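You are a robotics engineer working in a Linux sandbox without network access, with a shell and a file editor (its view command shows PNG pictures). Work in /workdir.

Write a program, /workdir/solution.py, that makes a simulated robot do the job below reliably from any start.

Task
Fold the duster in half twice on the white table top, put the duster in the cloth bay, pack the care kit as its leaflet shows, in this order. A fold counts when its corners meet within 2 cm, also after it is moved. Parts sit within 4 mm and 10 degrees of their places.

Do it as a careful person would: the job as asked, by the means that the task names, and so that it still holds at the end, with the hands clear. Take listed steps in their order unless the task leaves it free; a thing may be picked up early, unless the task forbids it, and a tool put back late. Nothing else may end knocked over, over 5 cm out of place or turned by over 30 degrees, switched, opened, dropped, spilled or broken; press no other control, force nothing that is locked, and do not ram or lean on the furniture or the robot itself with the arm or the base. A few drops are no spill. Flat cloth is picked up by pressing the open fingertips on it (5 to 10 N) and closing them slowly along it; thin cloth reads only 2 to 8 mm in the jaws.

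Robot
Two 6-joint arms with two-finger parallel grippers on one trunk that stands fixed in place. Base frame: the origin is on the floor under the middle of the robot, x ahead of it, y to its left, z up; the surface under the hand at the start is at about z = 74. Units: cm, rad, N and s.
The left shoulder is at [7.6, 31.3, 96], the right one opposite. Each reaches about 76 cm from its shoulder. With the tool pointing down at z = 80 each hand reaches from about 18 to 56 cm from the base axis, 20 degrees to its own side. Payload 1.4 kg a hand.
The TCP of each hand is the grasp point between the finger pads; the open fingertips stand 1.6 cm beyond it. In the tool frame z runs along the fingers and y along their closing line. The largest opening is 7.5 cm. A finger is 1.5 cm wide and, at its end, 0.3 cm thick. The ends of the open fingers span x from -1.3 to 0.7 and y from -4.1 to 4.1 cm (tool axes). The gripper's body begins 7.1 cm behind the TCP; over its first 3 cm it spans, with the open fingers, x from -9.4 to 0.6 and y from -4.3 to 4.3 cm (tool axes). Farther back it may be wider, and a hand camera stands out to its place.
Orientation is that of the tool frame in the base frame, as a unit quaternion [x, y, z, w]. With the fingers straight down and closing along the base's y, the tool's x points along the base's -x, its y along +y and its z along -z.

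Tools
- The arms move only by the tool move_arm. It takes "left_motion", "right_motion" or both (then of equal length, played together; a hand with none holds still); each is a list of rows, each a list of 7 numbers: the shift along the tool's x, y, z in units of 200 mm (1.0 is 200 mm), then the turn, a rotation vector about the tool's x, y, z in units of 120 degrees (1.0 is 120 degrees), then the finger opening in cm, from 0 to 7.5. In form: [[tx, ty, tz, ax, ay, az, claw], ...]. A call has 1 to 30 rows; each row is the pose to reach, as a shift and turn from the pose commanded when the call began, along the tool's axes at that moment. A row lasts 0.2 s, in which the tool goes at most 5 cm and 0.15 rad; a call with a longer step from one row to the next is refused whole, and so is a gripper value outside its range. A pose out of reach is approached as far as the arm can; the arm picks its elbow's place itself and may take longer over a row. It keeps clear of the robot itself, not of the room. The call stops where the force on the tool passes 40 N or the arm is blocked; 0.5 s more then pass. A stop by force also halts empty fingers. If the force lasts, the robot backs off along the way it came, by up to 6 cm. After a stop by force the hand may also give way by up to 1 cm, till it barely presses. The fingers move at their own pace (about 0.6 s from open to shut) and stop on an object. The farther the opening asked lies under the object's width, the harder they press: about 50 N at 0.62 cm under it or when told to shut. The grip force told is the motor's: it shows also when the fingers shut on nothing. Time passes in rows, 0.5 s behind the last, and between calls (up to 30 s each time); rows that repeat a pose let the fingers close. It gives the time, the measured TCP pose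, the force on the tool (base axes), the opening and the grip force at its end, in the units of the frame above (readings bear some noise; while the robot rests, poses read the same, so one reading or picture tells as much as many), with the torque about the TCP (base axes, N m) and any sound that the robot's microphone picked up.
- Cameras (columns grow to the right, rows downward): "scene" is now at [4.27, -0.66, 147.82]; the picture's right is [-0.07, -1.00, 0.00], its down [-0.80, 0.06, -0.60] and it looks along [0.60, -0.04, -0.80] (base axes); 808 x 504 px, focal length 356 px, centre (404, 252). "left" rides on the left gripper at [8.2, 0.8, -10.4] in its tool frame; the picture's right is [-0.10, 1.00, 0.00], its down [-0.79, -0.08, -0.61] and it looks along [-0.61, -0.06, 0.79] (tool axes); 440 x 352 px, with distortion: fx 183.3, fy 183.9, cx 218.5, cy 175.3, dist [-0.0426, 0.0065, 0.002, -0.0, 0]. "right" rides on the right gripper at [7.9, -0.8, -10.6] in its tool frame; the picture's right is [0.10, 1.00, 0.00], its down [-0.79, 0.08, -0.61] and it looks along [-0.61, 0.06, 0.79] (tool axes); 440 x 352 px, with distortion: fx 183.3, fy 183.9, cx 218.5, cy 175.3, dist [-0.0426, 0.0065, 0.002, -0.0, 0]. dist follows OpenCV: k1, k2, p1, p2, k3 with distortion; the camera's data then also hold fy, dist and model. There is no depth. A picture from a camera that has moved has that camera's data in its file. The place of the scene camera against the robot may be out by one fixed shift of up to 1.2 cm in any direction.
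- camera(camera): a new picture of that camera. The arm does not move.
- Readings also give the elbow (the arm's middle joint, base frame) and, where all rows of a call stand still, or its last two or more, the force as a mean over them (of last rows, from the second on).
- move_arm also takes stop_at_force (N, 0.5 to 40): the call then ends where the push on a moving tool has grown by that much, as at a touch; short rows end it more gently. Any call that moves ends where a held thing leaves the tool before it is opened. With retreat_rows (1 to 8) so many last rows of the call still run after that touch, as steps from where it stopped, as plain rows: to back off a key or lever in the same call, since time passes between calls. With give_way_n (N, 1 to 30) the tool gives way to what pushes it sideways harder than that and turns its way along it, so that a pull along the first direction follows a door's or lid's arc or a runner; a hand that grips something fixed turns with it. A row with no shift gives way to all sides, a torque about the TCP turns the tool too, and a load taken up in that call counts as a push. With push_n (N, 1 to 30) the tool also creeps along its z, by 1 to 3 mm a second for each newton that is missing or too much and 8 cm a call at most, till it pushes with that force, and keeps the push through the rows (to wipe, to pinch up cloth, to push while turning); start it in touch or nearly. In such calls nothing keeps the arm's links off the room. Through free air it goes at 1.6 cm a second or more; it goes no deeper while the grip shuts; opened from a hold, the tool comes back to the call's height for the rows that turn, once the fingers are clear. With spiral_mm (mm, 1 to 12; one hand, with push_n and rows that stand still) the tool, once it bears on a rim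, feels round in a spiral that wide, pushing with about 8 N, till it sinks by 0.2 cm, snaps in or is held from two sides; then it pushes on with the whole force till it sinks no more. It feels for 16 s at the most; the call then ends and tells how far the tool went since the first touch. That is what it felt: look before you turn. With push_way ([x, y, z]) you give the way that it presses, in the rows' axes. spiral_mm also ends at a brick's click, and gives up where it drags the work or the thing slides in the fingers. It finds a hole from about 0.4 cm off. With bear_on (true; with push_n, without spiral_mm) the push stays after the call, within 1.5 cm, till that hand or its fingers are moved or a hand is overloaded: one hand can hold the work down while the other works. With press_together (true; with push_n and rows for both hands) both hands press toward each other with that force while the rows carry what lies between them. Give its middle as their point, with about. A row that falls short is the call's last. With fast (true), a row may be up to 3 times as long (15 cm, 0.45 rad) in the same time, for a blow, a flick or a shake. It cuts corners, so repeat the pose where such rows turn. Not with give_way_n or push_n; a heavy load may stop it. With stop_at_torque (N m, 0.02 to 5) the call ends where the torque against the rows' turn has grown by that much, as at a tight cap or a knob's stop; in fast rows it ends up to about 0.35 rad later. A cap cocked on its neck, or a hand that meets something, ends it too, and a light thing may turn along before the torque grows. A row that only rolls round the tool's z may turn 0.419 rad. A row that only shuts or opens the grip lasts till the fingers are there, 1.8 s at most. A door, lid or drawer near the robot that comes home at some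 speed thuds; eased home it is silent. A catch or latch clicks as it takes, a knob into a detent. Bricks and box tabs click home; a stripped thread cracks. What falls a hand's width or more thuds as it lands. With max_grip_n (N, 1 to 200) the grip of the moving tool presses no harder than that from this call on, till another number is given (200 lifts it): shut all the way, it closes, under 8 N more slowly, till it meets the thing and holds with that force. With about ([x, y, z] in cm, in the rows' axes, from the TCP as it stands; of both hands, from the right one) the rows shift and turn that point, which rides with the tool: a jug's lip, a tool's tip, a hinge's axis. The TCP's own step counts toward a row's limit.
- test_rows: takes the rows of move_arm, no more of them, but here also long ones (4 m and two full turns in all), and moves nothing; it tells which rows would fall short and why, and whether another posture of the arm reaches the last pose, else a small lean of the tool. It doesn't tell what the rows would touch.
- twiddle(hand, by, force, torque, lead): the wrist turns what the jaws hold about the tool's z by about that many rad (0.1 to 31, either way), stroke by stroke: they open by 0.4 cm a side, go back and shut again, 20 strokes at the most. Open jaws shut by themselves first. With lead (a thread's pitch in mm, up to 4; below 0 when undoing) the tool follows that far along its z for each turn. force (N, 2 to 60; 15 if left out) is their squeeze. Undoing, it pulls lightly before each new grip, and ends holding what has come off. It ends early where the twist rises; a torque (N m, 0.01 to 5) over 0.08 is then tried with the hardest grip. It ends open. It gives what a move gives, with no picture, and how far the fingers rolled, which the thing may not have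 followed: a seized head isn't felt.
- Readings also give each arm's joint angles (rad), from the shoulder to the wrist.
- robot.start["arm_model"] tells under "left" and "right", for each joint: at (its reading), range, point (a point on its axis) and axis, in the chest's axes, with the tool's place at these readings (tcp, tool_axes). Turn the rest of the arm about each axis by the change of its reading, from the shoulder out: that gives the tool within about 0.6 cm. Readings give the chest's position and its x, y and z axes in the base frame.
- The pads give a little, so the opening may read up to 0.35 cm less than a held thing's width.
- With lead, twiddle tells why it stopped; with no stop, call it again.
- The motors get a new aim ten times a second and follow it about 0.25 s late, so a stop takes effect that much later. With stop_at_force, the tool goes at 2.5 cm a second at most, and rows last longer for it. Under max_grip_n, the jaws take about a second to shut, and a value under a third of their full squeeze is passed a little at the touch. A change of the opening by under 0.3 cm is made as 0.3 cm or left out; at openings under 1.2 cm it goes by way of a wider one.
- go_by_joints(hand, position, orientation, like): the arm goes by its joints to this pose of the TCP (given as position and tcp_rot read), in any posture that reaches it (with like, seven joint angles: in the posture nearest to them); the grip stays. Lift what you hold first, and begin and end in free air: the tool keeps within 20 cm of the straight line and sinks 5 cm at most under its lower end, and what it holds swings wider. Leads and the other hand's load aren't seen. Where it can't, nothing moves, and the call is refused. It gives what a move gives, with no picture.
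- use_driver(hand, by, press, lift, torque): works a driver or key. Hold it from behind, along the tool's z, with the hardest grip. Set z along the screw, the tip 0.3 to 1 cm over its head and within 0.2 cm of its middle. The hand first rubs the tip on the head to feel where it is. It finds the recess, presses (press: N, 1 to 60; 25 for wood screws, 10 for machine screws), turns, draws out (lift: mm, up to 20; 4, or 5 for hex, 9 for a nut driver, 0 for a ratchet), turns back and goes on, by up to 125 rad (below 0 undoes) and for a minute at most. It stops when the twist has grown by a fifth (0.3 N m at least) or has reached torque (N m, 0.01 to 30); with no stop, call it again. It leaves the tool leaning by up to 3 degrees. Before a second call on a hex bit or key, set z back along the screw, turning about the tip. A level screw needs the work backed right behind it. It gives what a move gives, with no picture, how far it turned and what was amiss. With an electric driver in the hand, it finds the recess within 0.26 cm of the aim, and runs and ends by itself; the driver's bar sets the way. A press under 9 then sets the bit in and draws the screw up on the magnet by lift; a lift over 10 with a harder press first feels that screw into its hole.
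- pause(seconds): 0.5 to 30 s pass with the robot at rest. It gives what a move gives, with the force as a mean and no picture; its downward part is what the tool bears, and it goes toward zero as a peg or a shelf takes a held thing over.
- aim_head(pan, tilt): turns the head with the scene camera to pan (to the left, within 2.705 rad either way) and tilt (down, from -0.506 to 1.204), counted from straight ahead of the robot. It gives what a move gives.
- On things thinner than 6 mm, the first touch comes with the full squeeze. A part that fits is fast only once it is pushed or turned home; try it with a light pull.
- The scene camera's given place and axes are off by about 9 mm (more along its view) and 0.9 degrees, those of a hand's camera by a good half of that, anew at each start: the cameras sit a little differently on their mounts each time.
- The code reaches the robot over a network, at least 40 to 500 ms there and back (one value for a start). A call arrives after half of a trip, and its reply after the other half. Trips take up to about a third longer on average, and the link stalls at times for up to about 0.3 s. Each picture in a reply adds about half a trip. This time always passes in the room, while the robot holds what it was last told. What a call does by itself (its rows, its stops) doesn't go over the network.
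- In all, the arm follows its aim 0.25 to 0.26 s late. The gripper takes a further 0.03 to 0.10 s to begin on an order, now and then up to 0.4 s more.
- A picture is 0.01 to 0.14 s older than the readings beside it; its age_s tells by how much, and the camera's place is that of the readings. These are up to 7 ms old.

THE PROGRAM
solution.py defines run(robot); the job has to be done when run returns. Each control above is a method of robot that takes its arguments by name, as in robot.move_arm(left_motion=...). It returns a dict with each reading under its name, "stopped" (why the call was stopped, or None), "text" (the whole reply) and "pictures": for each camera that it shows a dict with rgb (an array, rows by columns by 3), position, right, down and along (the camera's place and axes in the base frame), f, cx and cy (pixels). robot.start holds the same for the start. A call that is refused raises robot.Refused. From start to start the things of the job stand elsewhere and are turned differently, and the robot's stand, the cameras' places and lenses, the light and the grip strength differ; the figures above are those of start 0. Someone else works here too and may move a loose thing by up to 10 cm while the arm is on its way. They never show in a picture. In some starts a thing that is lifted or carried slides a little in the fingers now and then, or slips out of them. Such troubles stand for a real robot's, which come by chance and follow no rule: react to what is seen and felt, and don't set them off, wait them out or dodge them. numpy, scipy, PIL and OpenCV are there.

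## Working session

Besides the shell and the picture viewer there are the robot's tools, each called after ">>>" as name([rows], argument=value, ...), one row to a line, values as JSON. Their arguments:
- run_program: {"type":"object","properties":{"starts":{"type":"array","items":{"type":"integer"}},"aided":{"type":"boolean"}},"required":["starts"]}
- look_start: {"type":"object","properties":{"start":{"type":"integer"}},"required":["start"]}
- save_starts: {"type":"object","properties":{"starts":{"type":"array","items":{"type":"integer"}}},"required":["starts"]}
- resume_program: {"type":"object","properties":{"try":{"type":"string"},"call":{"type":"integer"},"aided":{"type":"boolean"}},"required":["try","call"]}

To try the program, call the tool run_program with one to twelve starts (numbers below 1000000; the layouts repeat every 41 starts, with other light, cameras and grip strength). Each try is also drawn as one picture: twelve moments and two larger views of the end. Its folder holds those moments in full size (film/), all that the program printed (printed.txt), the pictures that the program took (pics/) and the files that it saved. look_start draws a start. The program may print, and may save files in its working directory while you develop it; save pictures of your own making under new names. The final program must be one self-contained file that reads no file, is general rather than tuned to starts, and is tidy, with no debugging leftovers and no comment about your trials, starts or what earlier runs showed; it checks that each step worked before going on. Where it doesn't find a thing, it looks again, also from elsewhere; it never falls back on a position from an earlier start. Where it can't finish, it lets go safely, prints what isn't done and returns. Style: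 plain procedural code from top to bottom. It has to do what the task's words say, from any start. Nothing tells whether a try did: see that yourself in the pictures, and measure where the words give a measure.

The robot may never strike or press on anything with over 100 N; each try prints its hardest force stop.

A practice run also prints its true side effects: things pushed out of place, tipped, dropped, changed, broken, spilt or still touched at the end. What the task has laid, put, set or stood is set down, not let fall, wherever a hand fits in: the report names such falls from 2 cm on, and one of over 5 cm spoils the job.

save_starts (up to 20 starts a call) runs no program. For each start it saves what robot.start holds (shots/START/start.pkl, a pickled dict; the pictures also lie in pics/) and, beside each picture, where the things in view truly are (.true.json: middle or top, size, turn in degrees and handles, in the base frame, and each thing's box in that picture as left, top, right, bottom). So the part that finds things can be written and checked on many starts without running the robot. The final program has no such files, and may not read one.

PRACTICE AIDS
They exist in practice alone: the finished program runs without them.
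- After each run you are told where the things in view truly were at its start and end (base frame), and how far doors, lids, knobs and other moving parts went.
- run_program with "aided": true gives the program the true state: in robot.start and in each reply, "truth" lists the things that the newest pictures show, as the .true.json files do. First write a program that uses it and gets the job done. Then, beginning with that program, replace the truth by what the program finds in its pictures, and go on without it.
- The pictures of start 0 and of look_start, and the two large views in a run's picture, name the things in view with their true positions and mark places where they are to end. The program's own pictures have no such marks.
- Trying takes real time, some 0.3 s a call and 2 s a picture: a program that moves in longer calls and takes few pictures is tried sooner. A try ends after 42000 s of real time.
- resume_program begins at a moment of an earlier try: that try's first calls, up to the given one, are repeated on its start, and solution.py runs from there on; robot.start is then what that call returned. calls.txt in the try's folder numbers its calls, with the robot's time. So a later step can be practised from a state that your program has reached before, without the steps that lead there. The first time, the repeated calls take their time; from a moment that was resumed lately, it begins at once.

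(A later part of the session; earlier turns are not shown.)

```bash
cd /workdir/dev; cat c_see.py
```

```text
# ---------------------------------------------------------------- shapes

# Colours against the table's white: log red/green, log green/blue and log brightness, then their tolerances.
COLOURS = {"red": (0.95, 0.05, -0.9, 0.25, 0.12, 0.6), "green": (-0.52, 0.45, -0.9, 0.2, 0.18, 0.6),
           "amber": (0.46, 0.58, -1.0, 0.11, 0.23, 0.5), "cork": (0.245, 0.375, -0.45, 0.06, 0.08, 0.5),
           "brown": (0.29, 0.19, -1.15, 0.09, 0.08, 0.4), "black": (0.0, -0.03, -1.35, 0.07, 0.08, 0.35),
           "yellow": (0.19, 0.87, -0.5, 0.08, 0.2, 0.6), "cream": (0.055, 0.13, -0.35, 0.07, 0.09, 0.6),
           "white": (0.0, 0.025, -0.15, 0.06, 0.06, 0.55), "foam": (-0.15, 0.08, -1.2, 0.1, 0.1, 0.45),
           "card": (0.3, 0.35, -0.6, 0.1, 0.12, 0.6)}

# Along a finger: z, the x of its back and its thickness, in tool axes.
FINGER = [(1.6, -0.9, 0.25), (0.0, -2.0, 0.45), (-1.0, -2.6, 0.65), (-2.0, -3.3, 1.1), (-3.0, -4.0, 1.55),
          (-4.0, -4.7, 1.95), (-5.0, -5.5, 2.3), (-6.0, -6.3, 2.7), (-7.0, -7.0, 3.0)]


def shape_of(size, is_round, edges, skin):
    """edges: (point, direction, normal, other normal, is a crease); skin: (point, normal, colour)."""
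    return {"size": np.array(size), "round": is_round, "edges": [np.array(column) for column in zip(*edges)],
            "skin": [np.array(column) for column in zip(*skin)]}


def box_shape(size, colour):
    half, axes, edges, skin = np.array(size) / 2, np.eye(3), [], []
    for i, j, k in ((0, 1, 2), (1, 2, 0), (2, 0, 1)):
        count = max(3, round(size[i] * 1.2))
        for a in (1, -1):
            for b in (1, -1):
                edges += [(half * (a * axes[j] + b * axes[k] + t * axes[i]), axes[i], a * axes[j], b * axes[k], True)
                          for t in np.linspace(-1, 1, 2 * count + 1)[1::2] * 0.9]
                skin += [(half * (a * axes[i] + 0.45 * b * axes[j] + t * axes[k]), a * axes[i], colour)
                         for t in (-0.5, 0.5)]
    return shape_of(size, False, edges, skin)


def round_shape(sections):
    """A body of revolution from (lower z, its radius, upper z, its radius, colour), bottom first."""
    height, width, edges, skin = sections[-1][2], 2 * max(section[1] for section in sections), [], []
    for n in range(24):
        out, before, after = (at(heading((n + d) * math.pi / 12), 0) for d in (0, -0.5, 0.5))
        for k, (z0, r0, z1, r1, colour) in enumerate(sections):
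            low, high = out * r0 + UP * (z0 - height / 2), out * r1 + UP * (z1 - height / 2)
            slope = UP * (r0 - r1) / (z1 - z0)
            count = max(2, round((z1 - z0) * 1.2))
            edges += [(low + (high - low) * t, unit(high - low), before + slope, after + slope, False)
                      for t in np.linspace(0, 1, 2 * count + 1)[1::2]]
            if k == 0 or colour != sections[k - 1][4]:
                edges.append((low, np.cross(UP, out), out, -UP if k == 0 else out, True))
            if n % 3 == 0:
                skin.append(((low + high) / 2, unit(out + slope), colour))
        edges.append((high, np.cross(UP, out), out, UP, True))
        if n % 4 == 0:
            skin.append((high - out * r1 / 2, UP, colour))
    return shape_of((width, width, height), True, edges, skin)


# The kit's parts in the leaflet's order, with the frame at their middle and z along their upright axis.
PARTS = {"pot": round_shape([(0, 1.6, 3.9, 1.6, "white"), (4.0, 1.47, 5.8, 1.47, "red")]),
         "tin": round_shape([(0, 2.87, 4.6, 2.9, "green")]),
         "bottle": round_shape([(0, 2.17, 2.0, 2.17, "amber"), (2.0, 2.18, 7.3, 2.18, "cream"),
                                (7.3, 2.25, 9.6, 1.05, "amber"), (9.65, 1.22, 11.2, 1.22, "black")]),
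         "cork": box_shape((5.7, 2.7, 7.5), "cork"),
         **{colour: box_shape((1.9, 1.9, 6.0), colour) for colour in ("black", "brown", "yellow", "white")}}
STICKS = ("black", "brown", "yellow", "white")

# The caddy, with its frame on the table under its middle and x towards the cloth bay.
FOAM_Z, RIM_Z, FLOOR_Z = 3.05, 3.4, 0.4
CADDY_HALF, BAY_X, BAY_HALF = np.array([17.35, 11.0]), 6.35, 10.6
ROUND_POCKETS = {"bottle": (-8.7, 6.8, 2.3), "tin": (-8.7, 0.0, 3.0), "pot": (-8.7, -6.8, 1.7)}
FRONT_ROW_X, STICK_POCKETS_Y, LABEL_X = -14.93, (-9.15, -5.45, 5.45, 9.15), -16.69


def level_edges(x, y, half_x, half_y, z, spacing, sides=(0, 1, 2, 3)):
    """Edge points round a level rectangle; its sides are counted from the far one to the left."""
    edges = []
    for side in sides:
        out = at(heading(side * math.pi / 2), 0)
        along = np.cross(UP, out)
        count = max(2, round(2 * (half_x if side % 2 else half_y) / spacing))
        edges += [([x, y, z] + (out + t * along) * [half_x, half_y, 0], along, UP, UP, True)
                  for t in np.linspace(-1, 1, 2 * count + 1)[1::2] * 0.92]
    return edges


def caddy_shape():
    edges, skin = level_edges(FRONT_ROW_X, 0, 1.41, 2.96, FOAM_Z, 0.7), []
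    for x, y, radius in ROUND_POCKETS.values():
        for out in (at(heading(n * math.pi / 12), 0) for n in range(24)):
            edges.append(([x, y, FOAM_Z] + out * radius, np.cross(UP, out), UP, UP, True))
    for y in STICK_POCKETS_Y:
        edges += level_edges(FRONT_ROW_X, y, 1.01, 1.01, FOAM_Z, 0.65)
        edges += level_edges(LABEL_X, y, 0.55, 1.33, FOAM_Z, 0.65, (0, 1, 3))
    edges += level_edges(BAY_X, 0, 11.0, 11.0, RIM_Z, 1.3, (0, 1, 3))
    edges += level_edges(BAY_X, 0, BAY_HALF, BAY_HALF, RIM_Z, 1.3)
    edges += level_edges(-11.0, 0, 6.35, 11.0, FOAM_Z, 1.1, (1, 2, 3))
    for y in np.linspace(-10, 10, 7):
        skin += [([x, y, FOAM_Z], UP, "foam") for x in (-5.2, -12.3, -13.2)]
        skin += [([x, y, RIM_Z], UP, "card") for x in (-3.5, 6.0, 16.0)]
    return shape_of((34.7, 22.0, RIM_Z), False, edges, skin)


CADDY = caddy_shape()
TABLE_HALF = np.array([35.0, 60.2])
TABLE = shape_of((*2 * TABLE_HALF, 0), False, level_edges(0, 0, *TABLE_HALF, 0, 2.0, (0, 1, 3)),
                 [([x, y, 0], UP, "white") for x in (-15, 10, 31) for y in (-56, 25, 56)])


def finger_points(opening, side):
    return np.array([[x, side * (opening / 2 + y), z] for z, back, thick in FINGER
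                     for x in np.linspace(0.7, back, 4) for y in (0, thick)])


# ---------------------------------------------------------------- seeing things

def studied(cam):
    """Adds to a picture what the searches need: what the robot itself hides, its colours and its edges."""
    rgb = cam["rgb"]
    pixels = np.dstack(np.meshgrid(np.arange(1.5, rgb.shape[1], 4), np.arange(1.5, rgb.shape[0], 4)))
    on_plate = np.zeros(pixels.shape[:2], bool)
    for level in PLATE[2] + np.array([0.2, -4.0, -8.0]):
        x, y, _ = np.moveaxis(on_plane(cam, pixels, level), -1, 0)
        on_plate |= (x < PLATE[0] + 1.2) & (np.abs(y) < PLATE[1]) & (cam["pose"][0][2] > level)
    hidden = cv2.resize(np.uint8(on_plate), rgb.shape[1::-1])
    if cam["name"] in SIDE:
        mounted = dict(cam, pose=S["fix"][cam["name"]]["mount"])
        below = int(project(mounted, [0.7, 0, -5.5])[1])
        hidden[below:] |= S["own gripper"][cam["name"]][below:]
        for side in (1, -1):
            cv2.fillPoly(hidden, [cv2.convexHull(np.int32(project(mounted, finger_points(cam["gap"], side)) + 0.5))], 1)
        hidden = cv2.dilate(hidden, np.ones((7, 7), np.uint8))
    table = np.stack(np.meshgrid(np.arange(20.0, 75, 1.5), np.arange(-65.0, 45, 1.5), TABLE_Z), -1).reshape(-1, 3)
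    seen = sample(rgb * (1 - hidden[..., None]), project(cam, table), 0).astype(float)
    seen = seen[(seen.min(1) > 0.68 * seen.max(1)) & (seen.min(1) > 0.6 * np.percentile(seen.min(1), 99))]
    logs = np.log((rgb + 6.0) / ((np.median(seen, 0) if len(seen) > 8 else np.full(3, 165.0)) + 6)).astype(np.float32)
    root = np.sqrt(rgb.astype(np.float32) + 4)
    soft = cv2.GaussianBlur(root, (0, 0), 0.9)
    across, down = cv2.Sobel(soft, -1, 1, 0, scale=1 / 8), cv2.Sobel(soft, -1, 0, 1, scale=1 / 8)
    return dict(cam, free=1 - hidden, root=root, likeness={},
                tones=np.dstack([logs[..., 0] - logs[..., 1], logs[..., 1] - logs[..., 2], logs.mean(2)]),
                slopes=np.dstack([(across ** 2).sum(2), (across * down).sum(2), (down ** 2).sum(2)]))


def look(name):
    return studied(picture(name))


def likeness(view, colour):
    """For each pixel, from 0 to 1, how well it has this colour."""
    if colour not in view["likeness"]:
        centre, tolerance = np.float32(COLOURS[colour]).reshape(2, 3)
        view["likeness"][colour] = np.exp(-0.5 * (((view["tones"] - centre) / tolerance) ** 2).sum(2))
    return view["likeness"][colour]


def edges_seen(shape, view, places, R):
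    """For the shape at each of the places: its edge points, their pixels and normals, and which of them show."""
    points, directions, normals, others, crease = shape["edges"]
    points = places[:, None] + points @ R.T
    to_camera = view["pose"][0] - points
    first, second = ((to_camera * (n @ R.T)).sum(-1) > 0 for n in (normals, others))
    pixels = project(view, points)
    along = unit(project(view, points + 0.05 * directions @ R.T) - pixels)
    shows = ((first != second) | (first & crease)) & (sample(view["free"], pixels, 0) > 0)
    return points, pixels, along[..., ::-1] * [-1, 1], shows


def support(shape, views, places, R, shaded=False):
    """For each of the places, from 0 to 1, how well the pictures show the shape's edges and colours there.
    In the shade of a hand, colours count for little."""
    sums = np.zeros((4, len(places)))
    for view in views:
        _, pixels, normals, shows = edges_seen(shape, view, places, R)
        slopes, nx, ny = sample(view["slopes"], pixels), normals[..., 0], normals[..., 1]
        square = slopes[..., 0] * nx * nx + 2 * slopes[..., 1] * nx * ny + slopes[..., 2] * ny * ny
        total = slopes[..., 0] + slopes[..., 2]
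        sums[:2] += [(shows * (square / (total + 0.015)) ** 3).sum(1), shows.sum(1)]
        points, normals, colours = shape["skin"]
        points = places[:, None] + points @ R.T
        pixels = project(view, points)
        shows = ((unit(view["pose"][0] - points) * (normals @ R.T)).sum(-1) > 0.2) & (sample(view["free"], pixels, 0) > 0)
        for colour in set(colours):
            some = colours == colour
            sums[2] += (sample(likeness(view, colour), pixels[:, some]) * shows[:, some]).sum(1)
        sums[3] += shows.sum(1)
    return sums[0] / (sums[1] + 5) * np.minimum(1, 0.75 * shaded + sums[2] / (sums[3] + 1) / 0.5)


def nearest_edges(view, pixels, normals, reach):
    """Looks along each normal for the picture's edge; gives its pixel and whether there is one."""
    steps = np.arange(-reach - 1, reach + 1.01, 0.5)
    lines = pixels[:, None] + steps[:, None] * normals[:, None]
    profile = sum(sample(view["root"], lines + k * normals[:, None, ::-1] * [1, -1]) for k in (-1, 0, 1)) / 3
    slope, steps = np.linalg.norm(profile[:, 2:] - profile[:, :-2], axis=2), steps[1:-1]
    peaks = (slope[:, 1:-1] >= slope[:, 2:]) & (slope[:, 1:-1] >= slope[:, :-2])
    best = np.argmax(peaks * np.sqrt(slope[:, 1:-1]) * np.exp(-0.5 * (steps[1:-1] / reach) ** 2), 1) + 1
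    before, top, after = (slope[np.arange(len(best)), best + k] for k in (-1, 0, 1))
    offset = steps[best] + 0.25 * np.clip((before - after) / np.minimum(before - 2 * top + after, -1e-6), -1, 1)
    return pixels + offset[:, None] * normals, (top > 0.15) & peaks.any(1)


def fit_pose(shape, views, pose, spread, reaches=(5, 3, 2, 1.5)):
    """Shifts and turns the pose, by about spread (x, y, z and three turns), till the shape's edges fit."""
    change = np.zeros(6)
    for reach in reaches:
        p, R = nudged(pose, change)
        targets = []
        for view in views:
            _, pixels, normals, shows = (a[0] for a in edges_seen(shape, view, p[None], R))
            if shows.sum() > 5:
                found, good = nearest_edges(view, pixels[shows], normals[shows], reach)
                targets.append((view, shape["edges"][0][shows][good], found[good], normals[shows][good]))

        def errors(x):
            place, axes = nudged(pose, x)
            return np.concatenate([((project(view, place + points @ axes.T) - found) * normals).sum(1)
                                   for view, points, found, normals in targets])

        if targets:
            change = robust_fit(errors, change, np.maximum(spread, 1e-5), (reach / 3,))
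    return nudged(pose, change)


def grid(low, high, step):
    return np.stack(np.meshgrid(*(np.arange(a, b + 1e-6, step) for a, b in zip(low, high))), -1).reshape(-1, 2)


def best_pose(shape, views, spots, z, turns, shaded=False):
    """Tries the shape at these spots in each of the turns and polishes the best. Gives its support and pose."""
    places = np.column_stack([spots, np.full(len(spots), z)])
    scores = np.array([support(shape, views, places, R, shaded) for R in turns])
    best = (0.0, None)
    for index in np.argsort(-scores, axis=None)[:4]:
        turn, place = divmod(index, len(spots))
        upright = shape["round"] and turns[turn][2, 2] > 0.5
        p, R = fit_pose(shape, views, (places[place], turns[turn]), [1, 1, 0, 0, 0, 0 if upright else 0.3], (3, 2, 1.5))
        best = max(best, (float(support(shape, views, p[None], R, shaded)[0]), (p, R)), key=lambda pair: pair[0])
    return best


def upper_part(shape, low):
    """The shape without what lies below low in its own frame."""
    return dict(shape, **{key: [column[shape[key][0][:, 2] > low] for column in shape[key]] for key in ("edges", "skin")})


def stances(name, fallen):
    """The ways in which a part can rest on the table: the height of its middle, and its axes at all headings."""
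    shape = PARTS[name]
    if not fallen:
        period = math.pi if name == "cork" else math.pi / 2
        yaws = [0.0] if shape["round"] else np.arange(0, period, math.pi / 10)
        return [(shape["size"][2] / 2, [rot([0, 0, yaw]) for yaw in yaws])]
    yaws = np.arange(0, 2 * math.pi if shape["round"] else math.pi, math.pi / 12)
    return [(shape["size"][down] / 2, [rot([0, 0, yaw]) @ rot(math.pi / 2 * np.eye(3)[1 - down]) for yaw in yaws])
            for down in ((0, 1) if name == "cork" else (0,))]


def colour_votes(colour, views, spots, heights):
    """How much the pictures show this colour, and not a wide patch of it, at these levels over each spot."""
    votes, seen = np.zeros(len(spots)), np.ones(len(spots))
    for view in views:
        like = likeness(view, colour)
        if colour == "white":
            light = view["tones"][..., 2]
            around = cv2.medianBlur(np.uint8(np.clip(128 + 100 * light, 0, 255)), 31) / np.float32(100) - 1.28
            like = like * cv2.GaussianBlur(np.minimum(np.abs(light - around), 0.15), (0, 0), 2)
        like = like - 0.8 * cv2.blur(like, (41, 41))
        for height in heights:
            pixels = project(view, np.column_stack([spots, np.full(len(spots), height)]))
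            free = sample(view["free"], pixels, 0)
            votes += free * sample(like, pixels)
            seen += free
    return votes / seen


def find_part(name, views, spots, level, fallen):
    """The best pose of the part resting on this level at one of the spots, with its support."""
    best, colour = (0.0, None), {"pot": "red", "tin": "green", "bottle": "amber"}.get(name, name)
    for half, turns in stances(name, fallen):
        heights = {"pot": [4.6, 5.6], "bottle": [6.3, 7.3]}.get(name, [0.4 * half, half, 1.9 * half])
        votes = colour_votes(colour, views, spots, level + np.array([half] if fallen else heights))
        if fallen and name in ("pot", "bottle"):
            votes = np.max([colour_votes(colour, views, spots + (2.0 if name == "pot" else 2.8) * heading(angle),
                                         [level + half]) for angle in np.arange(8) * math.pi / 4], 0)
        elif name == "bottle":
            votes = np.minimum(votes, colour_votes("black", views, spots, [level + 10.2, level + 11.2])) + 0.1 * votes
        tried = spots[np.argsort(-votes)[:(400 if name in ("white", "bottle") else 120) * (3 if fallen else 1)]]
        best = max(best, best_pose(PARTS[name], views, tried, level + half, turns), key=lambda pair: pair[0])
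    return best


def find_caddy(views):
    """The caddy's pose and its support; its dark foam and its card bay tell where to try it."""
    spots = grid((18, -75), (80, 20), 1.5)
    points, _, colours = CADDY["skin"]
    best = (-1.0, None, None)
    for yaw in np.arange(-0.6, 0.61, 0.1):
        places = np.column_stack([spots, np.full(len(spots), TABLE_Z)])[:, None] + points @ rot([0, 0, yaw]).T
        votes = sum(sample(likeness(view, colour), project(view, places[:, colours == colour]), 0).sum(1)
                    for view in views for colour in set(colours))
        best = max(best, (votes.max(), spots[votes.argmax()], yaw), key=lambda entry: entry[0])
    _, spot, yaw = best
    return best_pose(CADDY, views, grid(spot - 2.4, spot + 2.4, 0.4), TABLE_Z,
                     [rot([0, 0, yaw + turn]) for turn in np.arange(-0.12, 0.121, 0.03)])
```

```bash
cd /workdir/dev; sed -n 1,400p d_parts.py
```

```text
# ---------------------------------------------------------------- what stands where

SEEN = 0.3


def find_table(view):
    """The middle of the table top: its outline is tried round about the caddy and the duster."""
    spots = grid(S["caddy"][0][:2] + [0, 18], S["caddy"][0][:2] + [26, 46], 0.5)
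    return best_pose(TABLE, [view], spots, TABLE_Z, [np.eye(3)])[1][0][:2]


def block(low, high):
    """An obstacle (pose, half sizes, is round) that is square to the base frame."""
    low, high = np.array(low, float), np.array(high, float)
    return ((low + high) / 2, np.eye(3)), (high - low) / 2, False


def obstacles(without=()):
    """Everything that a hand has to keep off, by name."""
    x, y = S["table"]
    things = {name: (pose, PARTS[name]["size"] / 2, PARTS[name]["round"]) for name, pose in S["parts"].items()}
    things["caddy"] = (raised(S["caddy"], 1.55), np.append(CADDY_HALF, 1.55), False)
    things["bay"] = (chain(S["caddy"], (np.array([BAY_X, 0, 2.0]), np.eye(3))), np.array([11.0, 11.0, 2.0]), False)
    things["plate"] = block((-20, -PLATE[1], 78), PLATE - [0.5, 0, 0.5])
    things["leaflet"] = block((x + 8, y - 54, 70), (x + 34, y + 1, 101))
    things["next table"] = block((0, y + 61, 70), (x + 40, y + 120, 78))
    if S["duster"] is not None:
        things["duster"] = S["duster"]
    return {name: thing for name, thing in things.items() if name not in without}


def distances(points, thing):
    (p, R), half, is_round = thing
    q = (points - p) @ R
    over = np.abs(q) - half
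    if is_round:
        over = np.stack([np.hypot(q[..., 0], q[..., 1]) - half[0], over[..., 2]], -1)
    return np.linalg.norm(np.maximum(over, 0), axis=-1) + np.minimum(over.max(-1), 0)


def clearance(points, things):
    return min(float(distances(points, thing).min()) for thing in things.values())


def hand_points(opening):
    """Points on the fingers, the gripper's body and its camera, in tool axes."""
    body = [[-4.4 + 5 * math.cos(a), 5 * math.sin(a), z] for a in np.arange(10) * math.pi / 5
            for z in (-7.1, -10.0, -14.0, -18.0)]
    rail = [[x, y, -7.1] for x in (0.6, -2.0, -4.5, -7.0) for y in np.linspace(-7, 7, 7)]
    camera = [[8.6 + x, y, -11.4 + z] for x in (-1.7, 1.7) for y in (-2.2, 0, 2.2) for z in (-1.7, 1.7)]
    return np.vstack([finger_points(opening, 1), finger_points(opening, -1), body, rail, camera, [[4.0, 0, -11.0]]])


def placed(points, pose):
    return pose[0] + points @ pose[1].T


def table_spots(step, border):
    x, y = S["table"]
    return grid((max(x - 34 + border, 17), y - 59 + border), (x + 34 - border, y + 59 - border), step)


def is_upright(pose):
    return pose[1][2, 2] > 0.95


def search_part(name, views, near=None, stands=False):
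    """Looks for the part in these pictures wherever nothing else is known to be. Gives its support and pose."""
    spots = table_spots(0.5, 1.5)
    if near is not None:
        spots = spots[np.linalg.norm(spots - near[:2], axis=1) < 6]
    places = np.column_stack([spots, np.full(len(spots), TABLE_Z + 1)])
    things = obstacles((name, "duster", "plate", "caddy", "bay"))
    free = np.min([distances(places, thing) - 2 * (key == "leaflet") for key, thing in things.items()], 0) > 0.3
    x, y, _ = ((places - S["caddy"][0]) @ S["caddy"][1]).T
    on_caddy = (np.abs(x) < CADDY_HALF[0]) & (np.abs(y) < CADDY_HALF[1])
    levels = [(TABLE_Z, ~on_caddy)]
    if not stands:
        levels += [(TABLE_Z + FOAM_Z, on_caddy & (x < BAY_X - BAY_HALF)), (TABLE_Z + 0.9, on_caddy & (x > BAY_X - BAY_HALF))]
    found = [(0.0, None)]
    for level, there in levels:
        for fallen in (False,) if stands else (False, True):
            if (free & there).any():
                score, pose = find_part(name, views, spots[free & there], level, fallen)
                found.append((score - 0.04 * fallen - 0.1 * (level > TABLE_Z), pose))
    print("search", name, len(views), *["%.2f %s" % (a, b[0].round(1)) for a, b in found if b and a > 0.2], S["truth"].get(TN[name], {}).get("centre"))  # DEV
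    return max(found, key=lambda pair: pair[0])


def overviews(spot, hand=None):
    """Two pictures of the spot by a hand's camera, from well above everything and from either side."""
    hand, views = hand or ("left" if spot[1] > -5 else "right"), []
    park(other_hand(hand))
    for side in (-0.4, 0.4):
        reach = np.clip(norm(spot[:2] - BASE[hand][:2]) - 4, 24, 42)
        p = at(BASE[hand][:2] + reach * heading(bearing(hand, spot) - side / 2), 93.0)
        p[0] = max(p[0], 27.0)
        here = S["aim"][hand]
        travel({hand: [with_room(hand, raised(here, max(0.0, 93 - here[0][2]))),
                       (p, tool(bearing(hand, spot) + side, 0.1 if reach > 30 else -0.1))]})
        views.append(look(hand))
    return views


def locate(name):
    """Finds a part that is not where it was thought to be: from the head, then from close by with a hand's camera."""
    last = S["parts"].pop(name, None)
    park("left", "right")
    views = [look("scene")]
    middle = at(S["table"] + [-10, 25], TABLE_Z)
    spots = [None, S.pop("lost at", middle if last is None else last[0]), middle, middle - [0, 35, 0],
             middle + [-14, 12, 0], S["caddy"][0], middle + [22, 10, 0]]
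    for spot in spots:
        if spot is not None:
            views += overviews(spot)
        score, pose = search_part(name, views)
        if score > 0.25:
            close = overviews(pose[0])
            score, pose = search_part(name, views[:1] + close, pose[0])
            if score > 0.42:
                S["parts"][name] = pose
                return
            views += close
    raise Failed(f"the part '{name}' is not to be found")


def check_parts():
    """Looks whether the loose parts still stand where they were, and finds those again that have been moved."""
    view = look("scene")
    for name, (p, R) in list(S["parts"].items()):
        places = np.column_stack([grid(p[:2] - 1.2, p[:2] + 1.2, 0.3), np.full(81, p[2])])
        score = float(support(PARTS[name], [view], places, R).max())
        before, at_the_time = S["shown"].get(name, (0.0, p))
        S["shown"][name] = (score, p)
        if name not in S["packed"] and score < 0.4 * before and norm(p - at_the_time) < 0.5:
            print("moved?", name, score, before)  # DEV
            del S["shown"][name]
            locate(name)


# ---------------------------------------------------------------- planning a part's move

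# The light wax sticks are carried with the fingers told to close by only this much more.
GENTLY = 0.25
GRIP_HEIGHT = {"pot": 5.2, "tin": 4.65, "bottle": 6.2, "cork": 6.0, **{stick: 5.7 for stick in STICKS}}


def grasp_of(name, pitch, crosswise):
    """The tool's pose in the part's frame, and how wide the part is between the fingers.
    At full stretch only the fingertips take it."""
    size, R = PARTS[name]["size"], tool(math.pi / 2 * crosswise, pitch)
    short = 0.22 * size[crosswise] * (pitch > 1.0)
    pad = at(-short * heading(math.pi / 2 * crosswise), GRIP_HEIGHT[name] - 1.0 - size[2] / 2)
    return (pad - R @ [-0.3, 0, 1.0], R), size[1 - crosswise]


def variants(name, pose):
    """The poses in which the part looks the same."""
    count = 24 if PARTS[name]["round"] else 2 if name == "cork" else 4
    ends = [pose] if PARTS[name]["round"] or is_upright(pose) else [pose, (pose[0], pose[1] @ rot([math.pi, 0, 0]))]
    return [turned(end, 2 * math.pi * k / count) for end in ends for k in range(count)]


def tool_on(pose, grasp):
    """The tool's pose for this grasp of a part at pose, with the fingertips kept off the table."""
    held_at = chain(pose, grasp)
    return raised(held_at, max(0.0, TABLE_Z + 0.35 - placed(finger_points(2, 1), held_at)[:, 2].min()))


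def behind_plate(held_at, point):
    """Whether the robot's plate hides the point from the camera of a hand at this pose."""
    eye = placed(np.array([8.0, 0, -10.5]), held_at)
    x, y, _ = eye + (point - eye) * (eye[2] - PLATE[2]) / (eye[2] - point[2])
    return eye[2] > PLATE[2] and x < PLATE[0] + 1.2 and abs(y) < PLATE[1]


def easiest(hand, options, grasp, opening, things, limit=math.inf):
    """Of (cost, part's pose) options the cheapest at which the hand can hold the part, clear of everything."""
    ranked = []
    for cost, pose in options:
        held_at = tool_on(pose, grasp)
        q = motor_joints(hand, *held_at)
        spare = min((q - LOW).min(), (HIGH - q).min())
        if spare > 0.04 and abs(held_at[1][2, 1]) < 0.15:
            ranked.append((cost + 0.25 * abs(q[5]) + 0.3 * abs(q[4]) + 2 * max(0.0, 0.3 - spare), pose, held_at))
    best, points = None, hand_points(opening)
    for cost, pose, held_at in sorted(ranked, key=lambda entry: entry[0]):
        if cost >= limit:
            break
        cloud = placed(points, held_at)
        room = min(clearance(cloud, things), cloud[:, 2].min() - TABLE_Z + 0.5)
        cost += 0.8 * max(0.0, 1.5 - room)
        cost += 0.4 * behind_plate(held_at, pose[0] - 2 * UP)
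        if room > 0.3 and cost < limit and has_room(hand, held_at):
            best, limit = (cost, pose), cost
    return best


def plan_move(hand, name, goals, pitches, without=()):
    """The best way for a hand to take the part and set it at one of the (cost, pose) goals, or None."""
    things, best = obstacles((name, "duster", *without)), None
    starts = [(0.0, pose) for pose in variants(name, S["parts"][name])]
    if PARTS[name]["round"] and is_upright(starts[0][1]):
        starts.append((0.0, (starts[0][1][0], rot([0, 0, bearing(hand, starts[0][1][0])]))))
    for pitch in sorted(np.radians(pitches), key=abs):
        for crosswise in (0, 1) if name == "cork" else (0,):
            grasp, width = grasp_of(name, pitch, crosswise)
            limit = (best["cost"] if best else math.inf) - abs(pitch)
            start = easiest(hand, starts, grasp, min(width + 2.0, OPEN), things, limit)
            goal = start and easiest(hand, goals, grasp, width + 0.8, things, limit - start[0])
            if goal:
                best = {"hand": hand, "name": name, "cost": abs(pitch) + start[0] + goal[0], "grasp": grasp,
                        "width": width, "start": start[1], "goal": goal[1], "pitch": pitch}
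    return best


def standing_places(name, hand, wanted, allowed):
    """(cost, pose) for standing the part on free table at one of the allowed spots, cheaper near wanted."""
    spots = table_spots(1.5, 5.5)
    spots = spots[allowed(spots) & (spots[:, 0] > 27) & (np.linalg.norm(spots - BASE[hand][:2], axis=1) < 56)]
    places = np.column_stack([spots, np.full(len(spots), TABLE_Z + 2)])
    room = np.min([distances(places, thing) for thing in obstacles((name,)).values()], 0) - PARTS[name]["size"][0] / 2
    costs = np.where(room > 2.0, 0.06 * np.linalg.norm(spots - wanted, axis=1) + 0.3 * np.maximum(0, 6 - room), np.inf)
    order = [i for i in np.argsort(costs) if np.isfinite(costs[i])]
    z = TABLE_Z + PARTS[name]["size"][2] / 2
    return [(costs[i], (at(spots[i], z), rot([0, 0, bearing(hand, spots[i]) + turn])))
            for i in order[:16] + order[16::len(order) // 25 + 1] for turn in (0, 0.75, -0.75, math.pi / 2, -math.pi / 2)]


def lying_places(name, hand):
    """(cost, pose) for laying a fallen part down with its top more or less towards the hand's column, ready to be
    stood up."""
    p, R = S["parts"][name]
    places = standing_places(name, hand, np.array([36.0, 6 * SIDE[hand]]), lambda spots: spots[:, 0] > 30)[:80:10]
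    return [(cost + abs(off), pose) for cost, (spot, _) in places for off in (0, 1.2, -1.2, 1.6, -1.6) for pose in variants(
        name, (at(spot, p[2]), rot([0, 0, bearing(hand, spot) + math.pi + off - angle_of(R[:, 2])]) @ R))]


# ---------------------------------------------------------------- moving a part

def way_over(hand, goal, load=None):
    """The hand's way to goal: empty over the top of everything, with a load (its points) as low as is safe."""
    points, things = hand_points(S["grip"][hand]), obstacles()
    points = points if load is None else np.vstack([points, load])
    ends = (S["aim"][hand], goal)
    for level in np.arange(TABLE_Z + (13 if load is None else 2.5), TABLE_Z + 15, 1.5):
        way = [raised(pose, max(0.0, level - placed(points, pose)[:, 2].min())) for pose in ends]
        way[1:1] = [(at([30, pose[0][1]], pose[0][2]), pose[1]) for pose in way
                    if pose[0][0] < 29 and abs(pose[0][1]) < 48 and norm(goal[0][:2] - ends[0][0][:2]) > 6]
        frames = frames_along({hand: way}, 2.0)[len(frames_along({hand: way[:1]}, 2.0)):]
        if all(clearance(placed(points, frame[hand][:2]), things) > 1.4 for frame in frames):
            break
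    return [raised(ends[0], 1.0), with_room(hand, way[0]), *way[1:-1], with_room(hand, way[-1]), goal]


def go_over(hand, goal, load=None):
    return travel({hand: way_over(hand, goal, load)})


def settle(hand, goal, step=2.0):
    """Moves to goal and takes up once what the soft joints leave between the command and the pose."""
    whole = straight(hand, *goal, step=step)
    behind = goal[0] - S["pose"][hand][0]
    if whole and 0.12 < norm(behind) < 1.0:
        whole = straight(hand, goal[0] + behind, goal[1])
    return whole


def closer_look(name, view, pose, radius):
    """The part's pose in a hand's picture if it still rests the same way near pose, or is hidden there; else None."""
    shape = PARTS[name]
    if behind_plate(view["tool"], pose[0]):
        return pose
    turns = [0.0] if shape["round"] and is_upright(pose) else np.arange(-0.3, 0.31, 0.15)
    spots, turns = grid(pose[0][:2] - radius, pose[0][:2] + radius, 0.2), [rot([0, 0, turn]) @ pose[1] for turn in turns]
    score, found = best_pose(shape, [unhidden(view, name, pose[0])], spots, pose[0][2], turns, shaded=True)
    keep(view, name + "_look", shapes=[(shape, found)] if found else [])  # DEV
    print("look", name, "%.2f" % score, found and found[0] - pose[0], S["truth"].get(TN[name], {}).get("centre"))  # DEV
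    return found if score > SEEN else pose if score > 0.15 and radius < 1 else None


def take(plan):
    """Grips the part as planned. Gives its pose in the tool's frame, or None if it was not there or not gripped."""
    hand, name, grasp, pose = plan["hand"], plan["name"], plan["grasp"], plan["start"]
    S["grip"][hand] = min(plan["width"] + 2.0, OPEN)
    top = placed(PARTS[name]["edges"][0], pose)[:, 2].max()
    above = top + 1.0 - placed(finger_points(2, 1), tool_on(pose, grasp))[:, 2].min()
    if not go_over(hand, raised(tool_on(pose, grasp), above)):
        return None
    for radius, height in ((1.6, above), (0.6, 0.0)):
        seen = closer_look(name, look(hand), pose, radius)
        if seen is None:
            straight(hand, *raised(S["aim"][hand], above - height))
            return None
        pose = S["parts"][name] = seen
        goal = tool_on(pose, grasp)
        if height and norm(goal[0][:2] - S["pose"][hand][0][:2]) > 0.3:
            straight(hand, *raised(goal, height))
        if (height or norm(goal[0] - S["pose"][hand][0]) > 0.15) and not settle(hand, goal):
            straight(hand, *raised(S["aim"][hand], above))
            return None
    set_grip([hand], [plan["width"] + 0.8, plan["width"] + 0.3, 0.0, 0.0])
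    st(hand, "gripped")  # DEV
    if not holds(plan):
        let_go_of(plan)
        return None
    if name in STICKS:
        S["grip"][hand] = gap(hand) - GENTLY
    view = look(hand)
    return in_hand(plan, view, centred(name, chain(inverse(view["tool"]), pose)))


def centred(name, held):
    """The part's pose in the tool's frame once the pads have centred and squared it."""
    p, R = held
    closing = R[1] * [1, 1, 0] if PARTS[name]["round"] else np.round(R[1])
    return p * [1, 0, 1], rot(np.cross(R @ unit(closing), [0, 1, 0])) @ R


def is_loaded(hand):
    return gap(hand) > S["grip"][hand] + 0.07 and S["last"][hand + "_gripper_force"] > 6


def holds(plan):
    return is_loaded(plan["hand"]) and abs(gap(plan["hand"]) - plan["width"]) < 0.7


def let_go_of(plan, by=1.6):
    """Opens the fingers and lifts them clear of the part."""
    hand = plan["hand"]
    set_grip([hand], [min(plan["width"] + extra, OPEN) for extra in (0.3, by, by)])
    travel({hand: [raised(S["aim"][hand], 4.0 if plan["name"] != "bottle" else 8.0)]}, step=2.0)


def in_hand(plan, view, held):
    """The part's pose in the tool's frame as this picture shows it; it can slide or swing between the pads."""
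    shape, down = PARTS[plan["name"]], -view["tool"][1][2] * [1, 0, 1]
    views = [dict(unhidden(view, plan["name"], placed(held[0], view["tool"])), pose=S["fix"][plan["hand"]]["mount"])]
    slides = np.array([down * slide + [x, 0, 0] for x, slide in grid((-0.15, -1.2), (0.15, 1.8), 0.15)])
    best = (float(support(shape, views, held[0][None], held[1], shaded=True)[0]) + 0.08, held)
    for swing in (0.0, -0.06, 0.06, -0.13, 0.13, -0.22, 0.22):
        p, R = chain((TIP / 2, rot([0, swing, 0])), (held[0] - TIP / 2, held[1]))
        scores = support(shape, views, p + slides, R, shaded=True) - 0.1 * np.linalg.norm(slides, axis=1)
        p, R = fit_pose(shape, views, (p + slides[scores.argmax()], R), [0.06, 0.02, 0.1, 0, 0.02, 0.005], (2, 1.5))
        score = support(shape, views, p[None], R, shaded=True)[0] - 0.12 * norm(p - held[0]) - 0.6 * abs(swing)
        best = max(best, (float(score), (p, R)), key=lambda pair: pair[0])
    print("in hand", "%.2f" % best[0], held[0], best[1][0] - held[0], np.degrees(rotvec(best[1][1] @ held[1].T)))  # DEV
    return best[1]


def carry(plan, held, goal):
    """Carries the part till it is at the pose goal. Tells whether it is still in the hand."""
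    hand, name = plan["hand"], plan["name"]
    S["parts"].pop(name, None)
    load = placed(PARTS[name]["edges"][0][::4], held)
    for _ in range(2):
        if go_over(hand, chain(goal, inverse(held)), load) and holds(plan):
            return True
        if not holds(plan):
            break
    S["lost at"] = S["pose"][hand][0]
    return False


def stand(plan, held):
    """Carries the part to its goal on the table and sets it down."""
    hand, name, goal = plan["hand"], plan["name"], plan["goal"]
    if not carry(plan, held, raised(goal, 2.0)):
        return False
    held = in_hand(plan, look(hand), held)
    travel({hand: [chain(raised(goal, height), inverse(held)) for height in (1.0, 0.4, 0.0, -0.3)]}, step=1.0)
    st(hand, "stood")  # DEV
    if chain(S["pose"][hand], held)[0][2] > goal[0][2] + 1.8:
        return False
    S["parts"][name] = (at(chain(S["pose"][hand], held)[0], goal[0][2]), goal[1])
    let_go_of(plan)
    return True


def shift_part(hand, name, wanted, allowed, may_lie=False):
    """Stands the part elsewhere, first moving a part that is in the way or turning it as it lies. Tells whether there
    was a way to try."""
    pitches = (-45, -30, -15, 0, 10, 20, 30, 40, 48, 53, 57, 58.5, 63)
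    goals = standing_places(name, hand, wanted, allowed)
    plan = plan_move(hand, name, goals, pitches)
    loose = [other for other in S["parts"] if other != name and other not in S["packed"]]
    unhindered = plan or plan_move(hand, name, goals, pitches, loose)
    if plan is None and unhindered:
        cloud, spot = placed(hand_points(OPEN), tool_on(unhindered["start"], unhindered["grasp"])), S["parts"][name][0]
        for other in sorted(loose, key=lambda other: distances(cloud, obstacles()[other]).min())[:3]:
            goals = standing_places(other, hand, S["table"] + [-15, 48], lambda spots: (
                np.linalg.norm(spots[:, None] - cloud[::8, :2], axis=2).min(1) > 8) & (spots[:, 1] > spot[1]))
            plan = plan or plan_move(hand, other, goals, pitches)
    if plan is None and may_lie and not is_upright(S["parts"][name]):
        plan = plan_move(hand, name, lying_places(name, hand), (-60, -75, -90, -105, -120, 75, 90, 110))
    if plan is None:
        return False
    if hand == "left" and S["aim"]["right"][0][1] > -25 or hand == "right" and S["aim"]["left"][0][1] < 45:
```

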